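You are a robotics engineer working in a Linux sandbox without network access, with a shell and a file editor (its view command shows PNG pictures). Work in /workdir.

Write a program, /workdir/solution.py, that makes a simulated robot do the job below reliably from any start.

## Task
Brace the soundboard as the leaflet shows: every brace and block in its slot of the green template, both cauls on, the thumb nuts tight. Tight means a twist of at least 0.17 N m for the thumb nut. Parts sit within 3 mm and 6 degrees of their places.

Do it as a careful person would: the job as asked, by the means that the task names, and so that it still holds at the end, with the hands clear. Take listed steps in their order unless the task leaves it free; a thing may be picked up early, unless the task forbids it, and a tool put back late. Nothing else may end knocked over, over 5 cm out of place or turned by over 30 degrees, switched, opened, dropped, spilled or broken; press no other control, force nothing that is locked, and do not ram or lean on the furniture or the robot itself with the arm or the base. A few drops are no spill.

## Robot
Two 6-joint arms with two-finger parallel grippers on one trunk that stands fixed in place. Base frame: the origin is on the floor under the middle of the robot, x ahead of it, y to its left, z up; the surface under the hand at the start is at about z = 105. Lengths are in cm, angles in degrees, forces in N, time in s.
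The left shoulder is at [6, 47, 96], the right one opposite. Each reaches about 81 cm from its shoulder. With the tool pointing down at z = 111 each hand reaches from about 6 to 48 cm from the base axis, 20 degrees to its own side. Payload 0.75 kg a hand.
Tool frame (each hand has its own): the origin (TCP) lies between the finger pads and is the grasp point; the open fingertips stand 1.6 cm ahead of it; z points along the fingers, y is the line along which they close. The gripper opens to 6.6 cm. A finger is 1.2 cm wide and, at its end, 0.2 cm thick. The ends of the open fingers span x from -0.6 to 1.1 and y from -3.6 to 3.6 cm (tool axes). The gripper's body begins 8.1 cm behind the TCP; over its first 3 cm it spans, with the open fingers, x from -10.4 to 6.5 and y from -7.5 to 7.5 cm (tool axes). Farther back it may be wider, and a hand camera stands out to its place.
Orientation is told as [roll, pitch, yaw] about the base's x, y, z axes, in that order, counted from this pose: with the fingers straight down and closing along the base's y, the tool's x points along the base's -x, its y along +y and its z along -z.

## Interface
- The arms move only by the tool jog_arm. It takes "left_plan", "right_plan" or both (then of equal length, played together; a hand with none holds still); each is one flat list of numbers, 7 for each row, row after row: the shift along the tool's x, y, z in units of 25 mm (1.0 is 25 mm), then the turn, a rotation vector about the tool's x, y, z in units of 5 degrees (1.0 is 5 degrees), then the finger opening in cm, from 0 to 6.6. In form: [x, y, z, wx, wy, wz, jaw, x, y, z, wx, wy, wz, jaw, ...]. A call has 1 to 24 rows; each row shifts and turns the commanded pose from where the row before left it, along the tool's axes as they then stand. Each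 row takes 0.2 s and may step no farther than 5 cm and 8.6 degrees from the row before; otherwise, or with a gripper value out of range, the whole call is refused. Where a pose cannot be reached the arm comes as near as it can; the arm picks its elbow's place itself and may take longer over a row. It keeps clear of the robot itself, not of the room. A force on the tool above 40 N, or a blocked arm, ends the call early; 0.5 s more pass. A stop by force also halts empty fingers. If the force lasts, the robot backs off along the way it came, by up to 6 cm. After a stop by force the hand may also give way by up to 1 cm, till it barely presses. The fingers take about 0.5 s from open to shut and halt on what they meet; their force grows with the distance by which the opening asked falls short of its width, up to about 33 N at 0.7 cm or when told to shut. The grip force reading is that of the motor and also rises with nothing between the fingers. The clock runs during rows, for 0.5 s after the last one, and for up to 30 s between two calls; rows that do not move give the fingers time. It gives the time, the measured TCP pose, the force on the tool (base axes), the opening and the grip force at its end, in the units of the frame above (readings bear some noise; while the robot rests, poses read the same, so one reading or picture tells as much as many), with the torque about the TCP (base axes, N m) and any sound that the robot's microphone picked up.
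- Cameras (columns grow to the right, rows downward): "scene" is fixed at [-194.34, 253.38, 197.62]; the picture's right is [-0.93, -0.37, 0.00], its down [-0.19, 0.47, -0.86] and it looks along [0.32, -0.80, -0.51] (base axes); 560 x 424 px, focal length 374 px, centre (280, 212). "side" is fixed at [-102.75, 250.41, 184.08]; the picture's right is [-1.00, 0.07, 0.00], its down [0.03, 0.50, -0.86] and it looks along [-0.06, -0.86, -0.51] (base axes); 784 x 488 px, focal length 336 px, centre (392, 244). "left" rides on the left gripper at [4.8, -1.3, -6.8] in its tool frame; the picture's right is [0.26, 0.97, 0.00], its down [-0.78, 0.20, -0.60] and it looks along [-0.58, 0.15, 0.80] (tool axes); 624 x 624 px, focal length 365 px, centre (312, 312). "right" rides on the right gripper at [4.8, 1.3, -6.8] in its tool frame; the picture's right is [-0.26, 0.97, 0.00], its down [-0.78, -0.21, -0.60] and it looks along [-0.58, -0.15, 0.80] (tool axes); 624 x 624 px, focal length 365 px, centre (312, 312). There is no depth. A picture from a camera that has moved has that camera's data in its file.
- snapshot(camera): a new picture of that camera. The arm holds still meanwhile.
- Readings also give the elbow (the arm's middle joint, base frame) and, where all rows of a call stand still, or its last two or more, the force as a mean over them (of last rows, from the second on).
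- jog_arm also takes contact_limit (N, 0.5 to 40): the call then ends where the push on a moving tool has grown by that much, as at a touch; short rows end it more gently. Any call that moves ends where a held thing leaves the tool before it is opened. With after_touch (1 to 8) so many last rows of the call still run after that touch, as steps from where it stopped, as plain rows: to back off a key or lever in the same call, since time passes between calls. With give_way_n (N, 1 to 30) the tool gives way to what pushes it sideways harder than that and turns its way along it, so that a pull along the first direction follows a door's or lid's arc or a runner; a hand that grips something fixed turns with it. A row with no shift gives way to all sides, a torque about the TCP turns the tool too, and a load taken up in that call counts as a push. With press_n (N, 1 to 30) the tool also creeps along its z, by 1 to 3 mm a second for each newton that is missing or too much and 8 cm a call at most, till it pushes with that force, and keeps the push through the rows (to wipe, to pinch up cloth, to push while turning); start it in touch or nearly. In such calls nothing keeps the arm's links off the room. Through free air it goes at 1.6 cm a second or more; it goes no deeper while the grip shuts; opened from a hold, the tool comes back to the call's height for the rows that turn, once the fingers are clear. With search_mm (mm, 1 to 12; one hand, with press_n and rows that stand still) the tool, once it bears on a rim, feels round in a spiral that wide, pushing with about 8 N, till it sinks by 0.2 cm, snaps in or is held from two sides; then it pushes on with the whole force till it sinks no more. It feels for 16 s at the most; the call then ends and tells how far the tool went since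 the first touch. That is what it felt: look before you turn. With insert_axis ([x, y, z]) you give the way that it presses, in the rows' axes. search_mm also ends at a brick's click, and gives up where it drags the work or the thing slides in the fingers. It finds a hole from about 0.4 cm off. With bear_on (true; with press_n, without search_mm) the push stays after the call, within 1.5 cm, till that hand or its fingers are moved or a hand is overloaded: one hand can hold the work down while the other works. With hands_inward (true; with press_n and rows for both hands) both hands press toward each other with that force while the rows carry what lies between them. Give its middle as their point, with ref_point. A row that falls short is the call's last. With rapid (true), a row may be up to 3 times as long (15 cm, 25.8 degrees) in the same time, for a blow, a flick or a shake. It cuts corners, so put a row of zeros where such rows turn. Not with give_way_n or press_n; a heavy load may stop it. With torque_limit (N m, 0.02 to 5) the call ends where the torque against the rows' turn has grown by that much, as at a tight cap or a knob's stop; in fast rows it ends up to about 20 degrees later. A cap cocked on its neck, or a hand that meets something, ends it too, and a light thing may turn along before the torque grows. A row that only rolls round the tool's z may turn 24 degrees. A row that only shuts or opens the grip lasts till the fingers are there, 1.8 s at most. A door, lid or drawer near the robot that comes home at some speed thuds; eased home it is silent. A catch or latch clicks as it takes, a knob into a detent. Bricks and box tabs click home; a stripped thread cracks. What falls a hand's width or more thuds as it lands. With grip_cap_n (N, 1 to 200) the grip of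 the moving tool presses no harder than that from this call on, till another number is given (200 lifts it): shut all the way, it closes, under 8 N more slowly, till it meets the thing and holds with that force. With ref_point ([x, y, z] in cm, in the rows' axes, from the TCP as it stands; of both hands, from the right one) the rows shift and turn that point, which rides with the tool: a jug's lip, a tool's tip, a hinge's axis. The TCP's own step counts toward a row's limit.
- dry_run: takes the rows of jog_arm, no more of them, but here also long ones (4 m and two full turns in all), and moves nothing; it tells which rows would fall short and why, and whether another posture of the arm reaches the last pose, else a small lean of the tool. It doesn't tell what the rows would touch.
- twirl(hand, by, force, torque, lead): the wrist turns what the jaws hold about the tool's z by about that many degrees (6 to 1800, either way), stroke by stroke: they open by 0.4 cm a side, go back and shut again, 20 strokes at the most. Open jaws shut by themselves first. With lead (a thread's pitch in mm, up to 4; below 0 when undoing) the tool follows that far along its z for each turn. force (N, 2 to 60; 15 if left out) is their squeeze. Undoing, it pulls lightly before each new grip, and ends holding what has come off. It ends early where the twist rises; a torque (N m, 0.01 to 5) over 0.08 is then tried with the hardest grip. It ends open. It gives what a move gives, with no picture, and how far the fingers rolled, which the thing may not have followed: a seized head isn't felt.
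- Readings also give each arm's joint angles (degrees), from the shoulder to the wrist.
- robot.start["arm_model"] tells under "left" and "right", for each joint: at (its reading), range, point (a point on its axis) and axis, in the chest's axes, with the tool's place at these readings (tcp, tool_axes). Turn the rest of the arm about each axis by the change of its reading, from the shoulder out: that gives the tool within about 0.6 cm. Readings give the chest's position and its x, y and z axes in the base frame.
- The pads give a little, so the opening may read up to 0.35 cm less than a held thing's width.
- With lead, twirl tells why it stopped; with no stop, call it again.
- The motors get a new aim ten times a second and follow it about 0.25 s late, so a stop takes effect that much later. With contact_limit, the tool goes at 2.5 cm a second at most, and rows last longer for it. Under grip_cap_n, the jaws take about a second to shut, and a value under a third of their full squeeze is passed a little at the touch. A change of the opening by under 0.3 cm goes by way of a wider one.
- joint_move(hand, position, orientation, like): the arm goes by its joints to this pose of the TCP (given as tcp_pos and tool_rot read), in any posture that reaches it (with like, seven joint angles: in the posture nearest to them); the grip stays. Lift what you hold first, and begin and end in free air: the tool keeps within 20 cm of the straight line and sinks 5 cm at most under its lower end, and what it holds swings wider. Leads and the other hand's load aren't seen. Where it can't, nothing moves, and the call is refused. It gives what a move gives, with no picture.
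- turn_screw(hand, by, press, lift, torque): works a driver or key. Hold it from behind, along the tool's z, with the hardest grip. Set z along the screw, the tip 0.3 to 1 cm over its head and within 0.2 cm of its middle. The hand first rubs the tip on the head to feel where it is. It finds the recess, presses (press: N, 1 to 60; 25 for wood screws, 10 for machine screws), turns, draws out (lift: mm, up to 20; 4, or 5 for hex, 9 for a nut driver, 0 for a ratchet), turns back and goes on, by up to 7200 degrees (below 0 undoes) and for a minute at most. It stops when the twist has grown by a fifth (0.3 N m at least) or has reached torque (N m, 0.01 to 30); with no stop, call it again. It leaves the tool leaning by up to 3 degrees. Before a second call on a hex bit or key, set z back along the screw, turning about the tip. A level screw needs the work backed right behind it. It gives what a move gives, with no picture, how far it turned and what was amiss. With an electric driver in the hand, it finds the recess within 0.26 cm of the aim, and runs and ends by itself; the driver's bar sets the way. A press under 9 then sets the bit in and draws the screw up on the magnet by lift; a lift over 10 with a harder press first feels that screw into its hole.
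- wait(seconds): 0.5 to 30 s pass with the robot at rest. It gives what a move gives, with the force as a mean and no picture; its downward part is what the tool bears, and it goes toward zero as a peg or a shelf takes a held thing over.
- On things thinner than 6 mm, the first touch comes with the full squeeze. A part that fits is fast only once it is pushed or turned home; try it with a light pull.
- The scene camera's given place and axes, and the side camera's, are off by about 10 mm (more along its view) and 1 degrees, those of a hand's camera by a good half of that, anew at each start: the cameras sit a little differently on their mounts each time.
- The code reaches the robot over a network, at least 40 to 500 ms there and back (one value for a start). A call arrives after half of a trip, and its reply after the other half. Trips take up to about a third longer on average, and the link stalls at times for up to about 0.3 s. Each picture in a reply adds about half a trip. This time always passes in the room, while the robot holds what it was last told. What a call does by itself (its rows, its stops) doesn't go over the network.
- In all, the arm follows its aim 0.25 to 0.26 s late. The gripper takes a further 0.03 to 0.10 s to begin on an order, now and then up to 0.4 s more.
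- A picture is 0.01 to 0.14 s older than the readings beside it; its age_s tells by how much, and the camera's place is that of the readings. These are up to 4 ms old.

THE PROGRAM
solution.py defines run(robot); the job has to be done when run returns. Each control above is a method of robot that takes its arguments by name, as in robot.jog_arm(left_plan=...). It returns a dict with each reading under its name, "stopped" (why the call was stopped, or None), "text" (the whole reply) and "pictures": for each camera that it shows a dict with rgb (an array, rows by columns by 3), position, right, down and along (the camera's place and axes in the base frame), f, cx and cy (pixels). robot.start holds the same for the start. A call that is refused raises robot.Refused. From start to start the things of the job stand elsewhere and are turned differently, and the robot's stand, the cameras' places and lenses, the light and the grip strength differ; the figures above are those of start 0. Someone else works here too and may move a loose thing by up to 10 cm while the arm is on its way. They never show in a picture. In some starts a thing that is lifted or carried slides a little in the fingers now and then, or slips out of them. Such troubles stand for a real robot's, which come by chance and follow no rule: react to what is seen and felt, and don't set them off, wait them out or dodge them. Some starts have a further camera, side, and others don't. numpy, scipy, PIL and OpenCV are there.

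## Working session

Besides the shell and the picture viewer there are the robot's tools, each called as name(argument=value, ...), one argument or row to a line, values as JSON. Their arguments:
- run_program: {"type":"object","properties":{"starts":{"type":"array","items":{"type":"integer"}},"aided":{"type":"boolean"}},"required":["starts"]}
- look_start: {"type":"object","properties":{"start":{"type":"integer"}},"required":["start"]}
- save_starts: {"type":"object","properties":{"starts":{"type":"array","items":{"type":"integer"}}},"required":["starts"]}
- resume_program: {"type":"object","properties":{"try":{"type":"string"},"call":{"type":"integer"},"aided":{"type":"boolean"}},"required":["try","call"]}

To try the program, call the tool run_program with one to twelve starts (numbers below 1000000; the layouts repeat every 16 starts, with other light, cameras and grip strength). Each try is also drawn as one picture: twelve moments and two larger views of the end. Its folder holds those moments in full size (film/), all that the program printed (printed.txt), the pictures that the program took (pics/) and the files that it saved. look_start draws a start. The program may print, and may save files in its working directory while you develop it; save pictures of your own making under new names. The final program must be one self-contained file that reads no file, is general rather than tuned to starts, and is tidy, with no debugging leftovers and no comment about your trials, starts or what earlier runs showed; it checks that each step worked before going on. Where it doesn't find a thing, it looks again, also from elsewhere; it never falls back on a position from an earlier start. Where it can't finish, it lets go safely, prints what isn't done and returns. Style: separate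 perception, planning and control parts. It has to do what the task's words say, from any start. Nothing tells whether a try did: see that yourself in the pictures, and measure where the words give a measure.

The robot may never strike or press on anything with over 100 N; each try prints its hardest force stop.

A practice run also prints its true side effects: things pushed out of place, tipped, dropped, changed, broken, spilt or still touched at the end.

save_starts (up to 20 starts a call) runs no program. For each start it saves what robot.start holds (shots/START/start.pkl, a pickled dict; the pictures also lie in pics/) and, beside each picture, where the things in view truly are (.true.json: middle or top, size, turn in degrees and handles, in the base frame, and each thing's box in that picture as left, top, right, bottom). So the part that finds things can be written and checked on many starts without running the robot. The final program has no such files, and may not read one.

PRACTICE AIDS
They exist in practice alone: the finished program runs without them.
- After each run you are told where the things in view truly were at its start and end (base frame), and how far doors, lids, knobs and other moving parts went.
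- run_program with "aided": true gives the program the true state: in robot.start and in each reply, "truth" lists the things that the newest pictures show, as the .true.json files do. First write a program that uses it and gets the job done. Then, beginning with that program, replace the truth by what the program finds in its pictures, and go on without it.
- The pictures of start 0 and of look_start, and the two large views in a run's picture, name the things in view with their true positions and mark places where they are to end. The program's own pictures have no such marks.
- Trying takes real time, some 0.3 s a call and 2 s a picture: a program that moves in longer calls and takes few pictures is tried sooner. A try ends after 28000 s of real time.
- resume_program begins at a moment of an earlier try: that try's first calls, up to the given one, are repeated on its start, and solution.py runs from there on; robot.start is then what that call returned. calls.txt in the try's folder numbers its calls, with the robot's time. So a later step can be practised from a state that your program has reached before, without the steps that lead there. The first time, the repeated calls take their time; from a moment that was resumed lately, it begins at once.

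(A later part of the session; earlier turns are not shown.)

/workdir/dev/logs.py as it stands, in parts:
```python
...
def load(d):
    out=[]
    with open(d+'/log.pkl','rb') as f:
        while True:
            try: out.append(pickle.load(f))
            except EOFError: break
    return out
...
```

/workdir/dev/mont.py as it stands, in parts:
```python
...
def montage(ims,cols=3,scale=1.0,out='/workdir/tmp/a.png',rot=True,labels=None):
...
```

```bash
cd /workdir; cat dev/core.py dev/x.py dev/explib.py dev/logs.py dev/off.py dev/t_plan.py dev/mont.py; cat solution.py; sed -n 52,62p src/b_vision.py
```

```text
import glob as _g
for _f in sorted(_g.glob('/workdir/src/*.py')): exec(compile(open(_f).read(),_f,'exec'))
np.set_printoptions(precision=2,suppress=True,linewidth=170)
"""experiment helpers, exec'd after core"""
import pickle,time,os
from explib import Log
_out=open('notes.txt','a')
def say(*a):
    print(*a,file=_out); _out.flush()
_snap=Arm.snapshot
VIEWS=[]
def _s(self):
    v=_snap(self); VIEWS.append(v); return v
Arm.snapshot=_s
_send=Arm.send
LAG=[]
def _sd(self,commands,**o):
    k=self.command_known; q0=self.joints
    r=_send(self,commands,**o)
    LAG.append((self.side,k and r,self.rising.copy(),q0,self.joints,backward(self.side,self.command)[0],self.aim,self.force,self.gap))
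    if self.stopped: say('STOP',self.side,self.stopped)
    elif k and not self.command_known: say('SHORT',self.side,[l[:200] for l in self.robot.last['text'].split('\n') if 'reach' in l or 'touch' in l or 'press' in l or 'sank' in l])
    return r
Arm.send=_sd
def ncalls(rig): return rig.arms['left'].robot.n
def dump(rig,name):
    sc=rig.scene; c=sc.calibration
    d=dict(before=c.before,cal=(c.values,c.board_guess,c.covariance,[(s.side,s.joints,s.camera,s.covariance,s.on_board) for s in c.sightings]),
      parts=[{**p.__dict__,'kind':p.kind.name} for p in sc.parts],scene={k:v for k,v in sc.__dict__.items() if k not in('calibration','parts')},
      arms={s:{k:v for k,v in a.__dict__.items() if k not in('robot','calibration')} for s,a in rig.arms.items()},lag=LAG,
      views=[(v.side,v.joints,v.gap,v.focal) for v in VIEWS],call=ncalls(rig))
    pickle.dump(d,open(name+'.pkl','wb')); say('DUMP',name,'call',ncalls(rig),'clock',rig.arms['left'].robot.last['clock'])
def restore_scene(sc,d):
    c=sc.calibration; c.values,c.board_guess,c.covariance,S=d['cal']; c.sightings=[Sighting(*s) for s in S]
    K={k.name:k for k in KINDS}; sc.parts=[]
    for p in d['parts']:
        q=Part(K[p['kind']],p['pose']); p.pop('placed',0); q.__dict__.update({**p,'kind':K[p['kind']]}); sc.parts.append(q)
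    sc.__dict__.update(d['scene'])
    if 'before' in d: c.before=d['before']
    else: sc.home=sc.board; sc.counts={k:3 for k in sc.counts}
def restore(rig,f):
    d=pickle.load(open(f,'rb')); restore_scene(rig.scene,d)
    for s,a in rig.arms.items():
        a.__dict__.update(d['arms'][s])
        if a.trim.shape!=(6,): a.trim=np.zeros(6)
    rig.arms['left'].robot.n=d['call']
def f6(a): return ' '.join('%.2f'%x for x in a)
def slot_pose(sc,n):
    k,x,y,yaw=SLOTS[n]; return sc.board@flat_pose(x,y,FLOOR_Z,yaw)
def orient(p):
    if p.notch_votes<0: p.pose=p.pose@HALF_TURN; p.notch_votes*=-1
def truth(rig,part):
    t=[x for x in rig.arms['left'].robot.truth if x['name']==part.kind.name]
    t=min(t,key=lambda x:np.linalg.norm(np.array(x['centre'])-part.centre),default=None)
    return t and (t['centre'],t['yaw'],t['tilt'],t['foot_top_z'])
def clock(rig): return rig.arms['left'].robot.last['clock']
import numpy as np, pickle, time
from kin import *
class Log:
    def __init__(s,robot):
        s.n=0; s.r=robot; s.Refused=robot.Refused; s.start=robot.start; s.last=robot.start; s.f=open('log.pkl','wb'); s.put('start',{},robot.start); s.t0=time.time()
    def put(s,n,k,a):
        b=dict(a); b.pop('text',None) if n=='snapshot' else None
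        b['pictures']={c:{x:y for x,y in p.items() if x!='rgb'} for c,p in a.get('pictures',{}).items()}
        pickle.dump((n,k,b),s.f); s.f.flush()
    def __getattr__(s,n):
        def f(**k):
            s.n+=1; a=getattr(s.r,n)(**k); s.put(n,k,a)
            if 'clock' in a: s.last=a
            if n=='snapshot': s.truth=a.get('truth') or []
            return a
        return f
class Arm:
    def __init__(s,robot,side):
        s.r=robot; s.side=side; s.jaw=6.6; s.sync()
    def get(s,k): return s.r.last[s.side+'_'+k]
    def sync(s): s.p=np.array(s.get('tcp_pos')); s.R=rpy(s.get('tool_rot'))
    def rows(s,p,R,jaw=None,step=2.5,ang=6):
        if jaw is not None: s.jaw=jaw
        rv=Rot.from_matrix(s.R.T@R).as_rotvec(degrees=True)
        n=int(max(1,np.ceil(np.linalg.norm(p-s.p)/step),np.ceil(np.linalg.norm(rv)/ang)))
        d=(p-s.p)/n; out=[]
        for i in range(n):
            out.append(list(s.R.T@d/2.5)+list(rv/n/5)+[s.jaw])
            s.R=s.R@Rot.from_rotvec(rv/n,degrees=True).as_matrix(); s.p=s.p+d
        return out
    def go(s,p,r,jaw=None,step=2.5,ang=6,hold=0,quiet=False,**k):
        R=rpy(r) if np.shape(r)==(3,) else r
        p=np.array(p,float)
        if ik(s.side,p,R) is None: print('UNREACHABLE',p,r)
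        rows=s.rows(p,R,jaw,step,ang)+[[0]*6+[s.jaw]]*hold
        while rows:
            a=s.r.jog_arm(**{s.side+'_plan':[float(x) for r_ in rows[:24] for x in r_]},**k); rows=rows[24:]
            if a['stopped']: break
        if not quiet: print('GO',s.side,p.round(2),to_rpy(R).round(1),'->',s.get('tcp_pos'),s.get('tool_rot'),'F',s.get('force'),'q',s.get('joint angles'),'gap',s.get('finger_gap'),s.get('grasp_force'),a['stopped'],a['clock'])
        return a
    def snap(s): return s.r.snapshot(camera=s.side)
def pose(yaw,pitch,roll=0):
    return rz(yaw)@ry(pitch)@rx(roll)@R0
import pickle, numpy as np, cv2, glob, os
def load(d):
    out=[]
    with open(d+'/log.pkl','rb') as f:
        while True:
            try: out.append(pickle.load(f))
            except EOFError: break
    return out
def shots(d):
    """list of (side, picture dict with rgb, last reading, index)"""
    log=load(d); out=[]; last=None
    files=sorted(glob.glob(d+'/pics/*.png'),key=lambda f:int(os.path.basename(f).split('_')[0]))
    files=[f for f in files if not os.path.basename(f).startswith('000')]
    i=0
    for n,k,a in log:
        if 'clock' in a: last=a
        if n=='snapshot':
            c=k['camera']; p=dict(a['pictures'][c]); p['file']=files[i]; i+=1
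            out.append((c,p,last,a.get('truth')))
    return out
def rgb(p): return cv2.imread(p['file'])[:,:,::-1].copy()
def things(d):
    o={}
    for n,k,a in load(d):
        t=a.get('truth')
        if t is None: continue
        for x in (t['things'] if isinstance(t,dict) else t): o[(x['name'],tuple(x['centre']))]=x
    return list(o.values())
import sys,time
from logs import *
exec(open('/workdir/dev/core.py').read())
def mkview(side,p,last):
    p=dict(p); p['rgb']=rgb(p)
    cam=pose(np.array(p['position']),Rotation.from_matrix(np.array([p['right'],p['down'],p['along']]).T).as_matrix())
    return View(side,p,backward(side,cam@inverse(camera_mount(side)))[0],last[side+'_finger_gap'])
def calibrate(d,order=None,verbose=True):
    S=shots(d); cal=Calibration(); first=True; V=[]; nf={s:0 for s in SIDES}; o=[]
    for i in order or range(len(S)):
        side,p,last,tr=S[i]; v=mkview(side,p,last); V.append(v); v.i=i
        v.locate(cal.camera(side,v.joints),cal.mount(side))
        f=None
        if v.gap>1.4 and (nf[side]<4 or v.gap<6):
            f=sight_fingers(v,cal.mount(side),nf[side]==0)
            if f: cal.add(f); nf[side]+=1
            v.locate(cal.camera(side,v.joints),cal.mount(side))
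        if first:
            b=spot_board(v); first=b is None
            if first: continue
            cal.board_guess=b
        prior=cal.camera_prior(side,v.joints); sd=np.sqrt(np.diag(np.linalg.inv(prior)))
        s=sight_board(v,cal.board(),[],[],prior,sd[3:].max()>.5)
        if s:
            e=difference(inverse(cal.board())@v.camera,s.camera); cal.add(s); o.append('%d:%.2f/%.2f'%(i,np.linalg.norm(e[:3]),np.linalg.norm(e[3:])))
        else: o.append('%d:-'%i)
    for v in V: v.locate(cal.camera(v.side,v.joints),cal.mount(v.side))
    if verbose:
        print(d[-12:],' '.join(o),nf); b=cal.board(); print('  board',b[:2,3],round(yaw_of(b),2),'rms',np.sqrt(np.mean((cal.left*2.5)**2)).round(2))
        if verbose>1:
            for s in SIDES: print('  ',cal.errors(s))
    return cal,V
import pickle,os
LAY=pickle.load(open('/workdir/dev/layouts.pkl','rb'))
def rund(s): return '../runs/%s_start%d'%('004' if s<8 else '007',s)
def survey(s):
    f='../tmp/cal%d.pkl'%s
    if not os.path.exists(f):
        cal,V=calibrate(rund(s),[3,4,2,9,10,8,0,1,6,7]); pickle.dump((cal.values,cal.board_guess,cal.covariance),open(f,'wb'))
    cal=Calibration(); cal.values,cal.board_guess,cal.covariance=pickle.load(open(f,'rb'))
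    V=[mkview(side,p,last) for side,p,last,tr in shots(rund(s))]
    for v in V: v.locate(cal.camera(v.side,v.joints),cal.mount(v.side))
    return cal,V
def true_parts(s,cal,T=None):
    T=T or LAY[s]; b=[t for t in LAY[s] if t['name']=='bracing board']; c=b[0]['centre'] if b else [50,2]
    M=cal.board()@inverse(flat_pose(c[0],c[1]+.5,0,0)); out=[]
    for t in T:
        k=[k for k in KINDS if k.name in t['name']]
        if k: out.append((k[0],M@flat_pose(*t['centre'][:2],80,t['yaw']+(90 if k[0].family=='block' else 0))))
    return out
def silhouette(v,solid):
    m=np.zeros(v.rgb.shape[:2],'u1'); cv2.fillConvexPoly(m,cv2.convexHull(np.round((v.project(solid.corners)-.5)*8).astype('i4')),1,shift=3); return m
from off import *
import sys
def true_scene(s):
    sc=Scene(); b=[t for t in LAY[s] if t['name']=='bracing board']; c=b[0]['centre'] if b else [50,2]
    sc.calibration.board_guess=flat_pose(c[0],c[1]+.5,0,0)
    sc.parts=[Part(k,T) for k,T in true_parts(s,sc.calibration)]
    sc.bench_limits=lambda:(np.array([-21.3,-63]),np.array([38.7,62])); sc.bare[:]=1
    return sc
def gdesc(g):
    T=g.held; return 'u%.0f/l%.0f'%(carry(T,(PAD_X,0,TIP_Z))[0],np.degrees(np.arcsin(T[2,0])*-1))+('/r%d'%g.roll if g.roll else '')
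if __name__=='__main__':
  for s in map(int,sys.argv[1:]):
    sc=true_scene(s); o=[]; t0=time.time()
    slots=[(k,sc.board@flat_pose(x,y,FLOOR_Z,yaw)) for k,x,y,yaw in SLOTS]+[(CAUL,sc.board@flat_pose(0,y,COLLAR_Z,0)) for y in(-2,-14.2)]
    for n,(k,G) in enumerate(slots):
        P=[p for p in sc.parts if p.kind is k and not p.placed]
        if not P: o.append('%d:none'%n); continue
        R=[(*plan_carries(sc,p,[G] if k.notch else [G,G@HALF_TURN]),p) for p in P]
        c,cost,p=min(R,key=lambda r:r[1])
        if not c: o.append('%d:FAIL(%.0f,%.0f,%.0f)'%(n,*p.pose[:2,3],yaw_of(p.pose)))
        elif len(c)>1 or cost>8: o.append('%d:'%n+'>'.join(x.side[0]+(gdesc(x.grasp) if x.grasp.roll or x.grasp.cost>2.5 else '') for x in c))
        p.pose=G; p.placed=True
    print(s,' '.join(o),'%.0fs'%(time.time()-t0),flush=True)
import cv2, numpy as np
def montage(ims,cols=3,scale=1.0,out='/workdir/tmp/a.png',rot=True,labels=None):
    o=[]
    for i,im in enumerate(ims):
        if isinstance(im,str): im=cv2.imread(im)
        if rot: im=cv2.rotate(im,cv2.ROTATE_180)
        if scale!=1: im=cv2.resize(im,None,fx=scale,fy=scale,interpolation=cv2.INTER_AREA if scale<1 else cv2.INTER_CUBIC)
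        im=np.ascontiguousarray(im)
        cv2.putText(im,str(labels[i] if labels is not None else i),(3,14),0,0.5,(0,255,255),1,cv2.LINE_AA)
        o.append(im)
    while len(o)%cols: o.append(o[0]*0)
    cv2.imwrite(out,np.vstack([np.hstack(o[i:i+cols]) for i in range(0,len(o),cols)]))
import sys; sys.path.insert(0,'/workdir/dev')
exec(open('/workdir/dev/core.py').read()); exec(open('/workdir/dev/x.py').read())
def run(robot):
    r=Log(robot); rig=Rig(r); sc=rig.scene; restore(rig,'/workdir/runs/011_start0/survey.pkl')
    L,R=rig.arms['left'],rig.arms['right']; L.trim=np.zeros(6); R.trim=np.zeros(6)
    caul=min([p for p in sc.parts if p.kind is CAUL],key=lambda p:abs(p.pose[1,3])); nut=min([p for p in sc.parts if p.kind is NUT],key=lambda p:p.pose[0,3])
    e=min((carry(caul.pose,(s*13.8,0,1.4)) for s in(1,-1)),key=lambda x:x[0])
    rig.travel('right',pinch(e+UP*2.5,20,0),6.6); rig.look('right')
    rig.travel('right',pinch(nut.centre+UP*2.5,0,0),6.6); rig.look('right')
    stud=carry(sc.board,(-13.8,-14.2,83))
    rig.travel('right',pinch(stud+(0,0,5),53,20),6.6); rig.look('right')
    T=pinch(stud,53,20); R.follow(straight(R.tool,T,1),4.0); R.set_jaw(0); say('gap',R.gap,R.force)
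    T0=R.tool
    for k in (.5,1,1.5,2,2.5,3):
        R.follow(straight(R.tool,shifted(T0,k*np.array([-.6,-.8,0])),.5),in_touch=True); say(k,f6(R.tool[:3,3]-T0[:3,3]),R.force)
    R.follow([R.tool]*2); R.set_jaw(5); R.follow(straight(R.tool,shifted(R.tool,UP*6))); 
    v=R.snapshot(); say([t for t in r.truth if 'board' in t['name']])
    dump(rig,'x')
            seen[seen] = ~solid.hides(self.camera[:3, 3], points[seen], margin)
        return seen

    def finger_mask(self, margin=0.15, tips_only=False, cell=4):
        columns, rows = np.meshgrid(*(np.arange(cell / 2, n, cell) for n in self.size))
        far = self.camera[:3, 3] + 15 * self.rays(np.c_[columns.ravel(), rows.ravel()])
        solids = self.fingers[:2] if tips_only else self.fingers
        hidden = np.any([s.hides(self.camera[:3, 3], far, margin) for s in solids], axis=0)
        return cv2.resize(hidden.reshape(rows.shape).astype(np.uint8), tuple(self.size), interpolation=cv2.INTER_NEAREST) > 0

    def channels(self, blur=0.0):
```

View /workdir/start0/pics/000_scene.png

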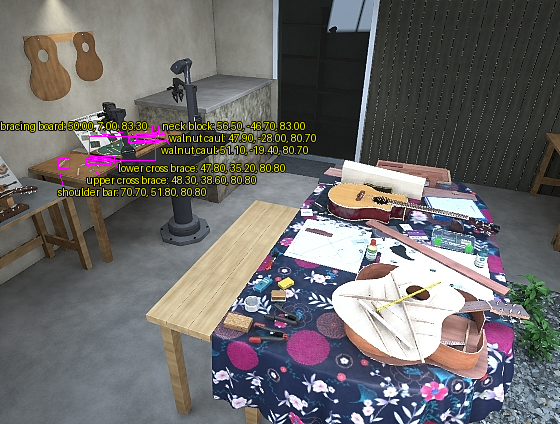

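```bash
cd /workdir/dev; ls ../runs; ls ../runs/011_start0/pics | head -40; python -c "
from mont import *
import glob
f=sorted(glob.glob('../runs/011_start0/pics/*.png')); f=[x for x in f if '/000' not in x]
print(len(f)); montage(f[:16],4,0.5)
"; python -c "
import pickle
L=pickle.load(open('layouts.pkl','rb'))
for t in L[0]: print(t)
"
```

```text
002_start0
003_start1
004_start0
004_start1
004_start2
004_start3
004_start4
004_start5
004_start6
004_start7
005_start11
005_start12
006_start9
007_start10
007_start11
007_start12
007_start13
007_start14
007_start15
007_start8
007_start9
008_start0
009_start0
009_start11
010_start0
011_start0
012_start0
013_start0
014_start1
014_start6
014_start7
015_start0
016_start0
000_left.json
000_left.png
000_right.json
000_right.png
000_scene.json
000_scene.png
000_side.json
000_side.png
008_left.json
008_left.png
011_left.json
011_left.png
013_left.json
013_left.png
016_left.json
016_left.png
021_right.json
021_right.png
023_right.json
023_right.png
026_right.json
026_right.png
028_right.json
028_right.png
032_right.json
032_right.png
034_right.json
034_right.png
037_right.json
037_right.png
039_left.json
039_left.png
041_left.json
041_left.png
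044_left.json
044_left.png
046_left.json
046_left.png
049_left.json
049_left.png
18
{'name': 'lower cross brace', 'centre': [47.8, 35.2, 80.8], 'size': [27.5, 0.9, 1.6], 'yaw': -3.0, 'tilt': 0, 'foot_top_z': [80.0, 81.6]}
{'name': 'upper cross brace', 'centre': [48.3, 38.6, 80.8], 'size': [25.5, 0.9, 1.6], 'yaw': -1.0, 'tilt': 0, 'foot_top_z': [80.0, 81.6]}
{'name': 'long tone bar', 'centre': [45.5, 61.2, 80.6], 'size': [15.0, 0.8, 1.3], 'yaw': -46.0, 'tilt': 0, 'foot_top_z': [80.0, 81.3]}
{'name': 'short tone bar', 'centre': [50.5, 47.2, 80.6], 'size': [12.0, 0.8, 1.3], 'yaw': -120.0, 'tilt': 0, 'foot_top_z': [80.0, 81.3]}
{'name': 'shoulder bar', 'centre': [70.7, 51.8, 80.8], 'size': [18.5, 0.9, 1.6], 'yaw': -65.0, 'tilt': 0, 'foot_top_z': [80.0, 81.6]}
{'name': 'finger brace', 'centre': [33.4, 32.3, 80.6], 'size': [6.2, 0.8, 1.3], 'yaw': 0.0, 'tilt': 0, 'foot_top_z': [80.0, 81.3]}
{'name': 'short brace', 'centre': [37.1, 55.8, 80.6], 'size': [4.2, 0.8, 1.3], 'yaw': -110.0, 'tilt': 0, 'foot_top_z': [80.0, 81.3]}
{'name': 'finger brace', 'centre': [41.9, 46.2, 80.6], 'size': [6.2, 0.8, 1.3], 'yaw': -20.0, 'tilt': 0, 'foot_top_z': [80.0, 81.3]}
{'name': 'short brace', 'centre': [51.3, 31.6, 80.6], 'size': [4.2, 0.8, 1.3], 'yaw': -9.0, 'tilt': 0, 'foot_top_z': [80.0, 81.3]}
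{'name': 'neck block', 'centre': [56.5, -46.7, 83.0], 'size': [3.0, 5.5, 6.0], 'yaw': -179.0, 'tilt': 0, 'foot_top_z': [80.0, 86.0]}
{'name': 'tail block', 'centre': [40.1, -46.1, 83.2], 'size': [1.8, 5.0, 6.5], 'yaw': -122.0, 'tilt': 0, 'foot_top_z': [80.0, 86.5]}
{'name': 'walnut caul', 'centre': [51.1, -19.4, 80.7], 'size': [31.0, 2.2, 1.4], 'yaw': 4.0, 'tilt': 0, 'foot_top_z': [80.0, 81.4]}
{'name': 'walnut caul', 'centre': [47.9, -28.0, 80.7], 'size': [31.0, 2.2, 1.4], 'yaw': 1.0, 'tilt': 0, 'foot_top_z': [80.0, 81.4]}
{'name': 'thumb nut', 'centre': [49.3, -41.4, 80.7], 'size': [2.5, 2.5, 1.4], 'yaw': -39.0, 'tilt': 0, 'foot_top_z': [80.0, 81.4]}
{'name': 'bracing board', 'centre': [50.0, 7.0, 83.3], 'size': [45.0, 33.6, 6.5], 'yaw': -90.0, 'tilt': 0, 'foot_top_z': [80.0, 86.5]}
{'name': 'leaflet', 'centre': [77.9, 7.0, 93.3], 'size': [42.0, 19.3, 26.5], 'yaw': -90.0, 'tilt': 0, 'foot_top_z': [80.0, 106.5]}
{'name': 'thumb nut', 'centre': [74.8, -27.2, 80.7], 'size': [2.5, 2.5, 1.4], 'yaw': -55.0, 'tilt': 0, 'foot_top_z': [80.0, 81.4]}
{'name': 'thumb nut', 'centre': [68.3, -27.1, 80.7], 'size': [2.5, 2.5, 1.4], 'yaw': -145.0, 'tilt': 0, 'foot_top_z': [80.0, 81.4]}
{'name': 'thumb nut', 'centre': [78.9, -34.6, 80.7], 'size': [2.5, 2.5, 1.4], 'yaw': 43.0, 'tilt': 0, 'foot_top_z': [80.0, 81.4]}
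{'name': 'short brace', 'centre': [62.1, -40.6, 80.6], 'size': [4.2, 0.8, 1.3], 'yaw': -129.0, 'tilt': 0, 'foot_top_z': [80.0, 81.3]}
{'name': 'short brace', 'centre': [43.7, -35.3, 80.6], 'size': [4.2, 0.8, 1.3], 'yaw': -48.0, 'tilt': 0, 'foot_top_z': [80.0, 81.3]}
```

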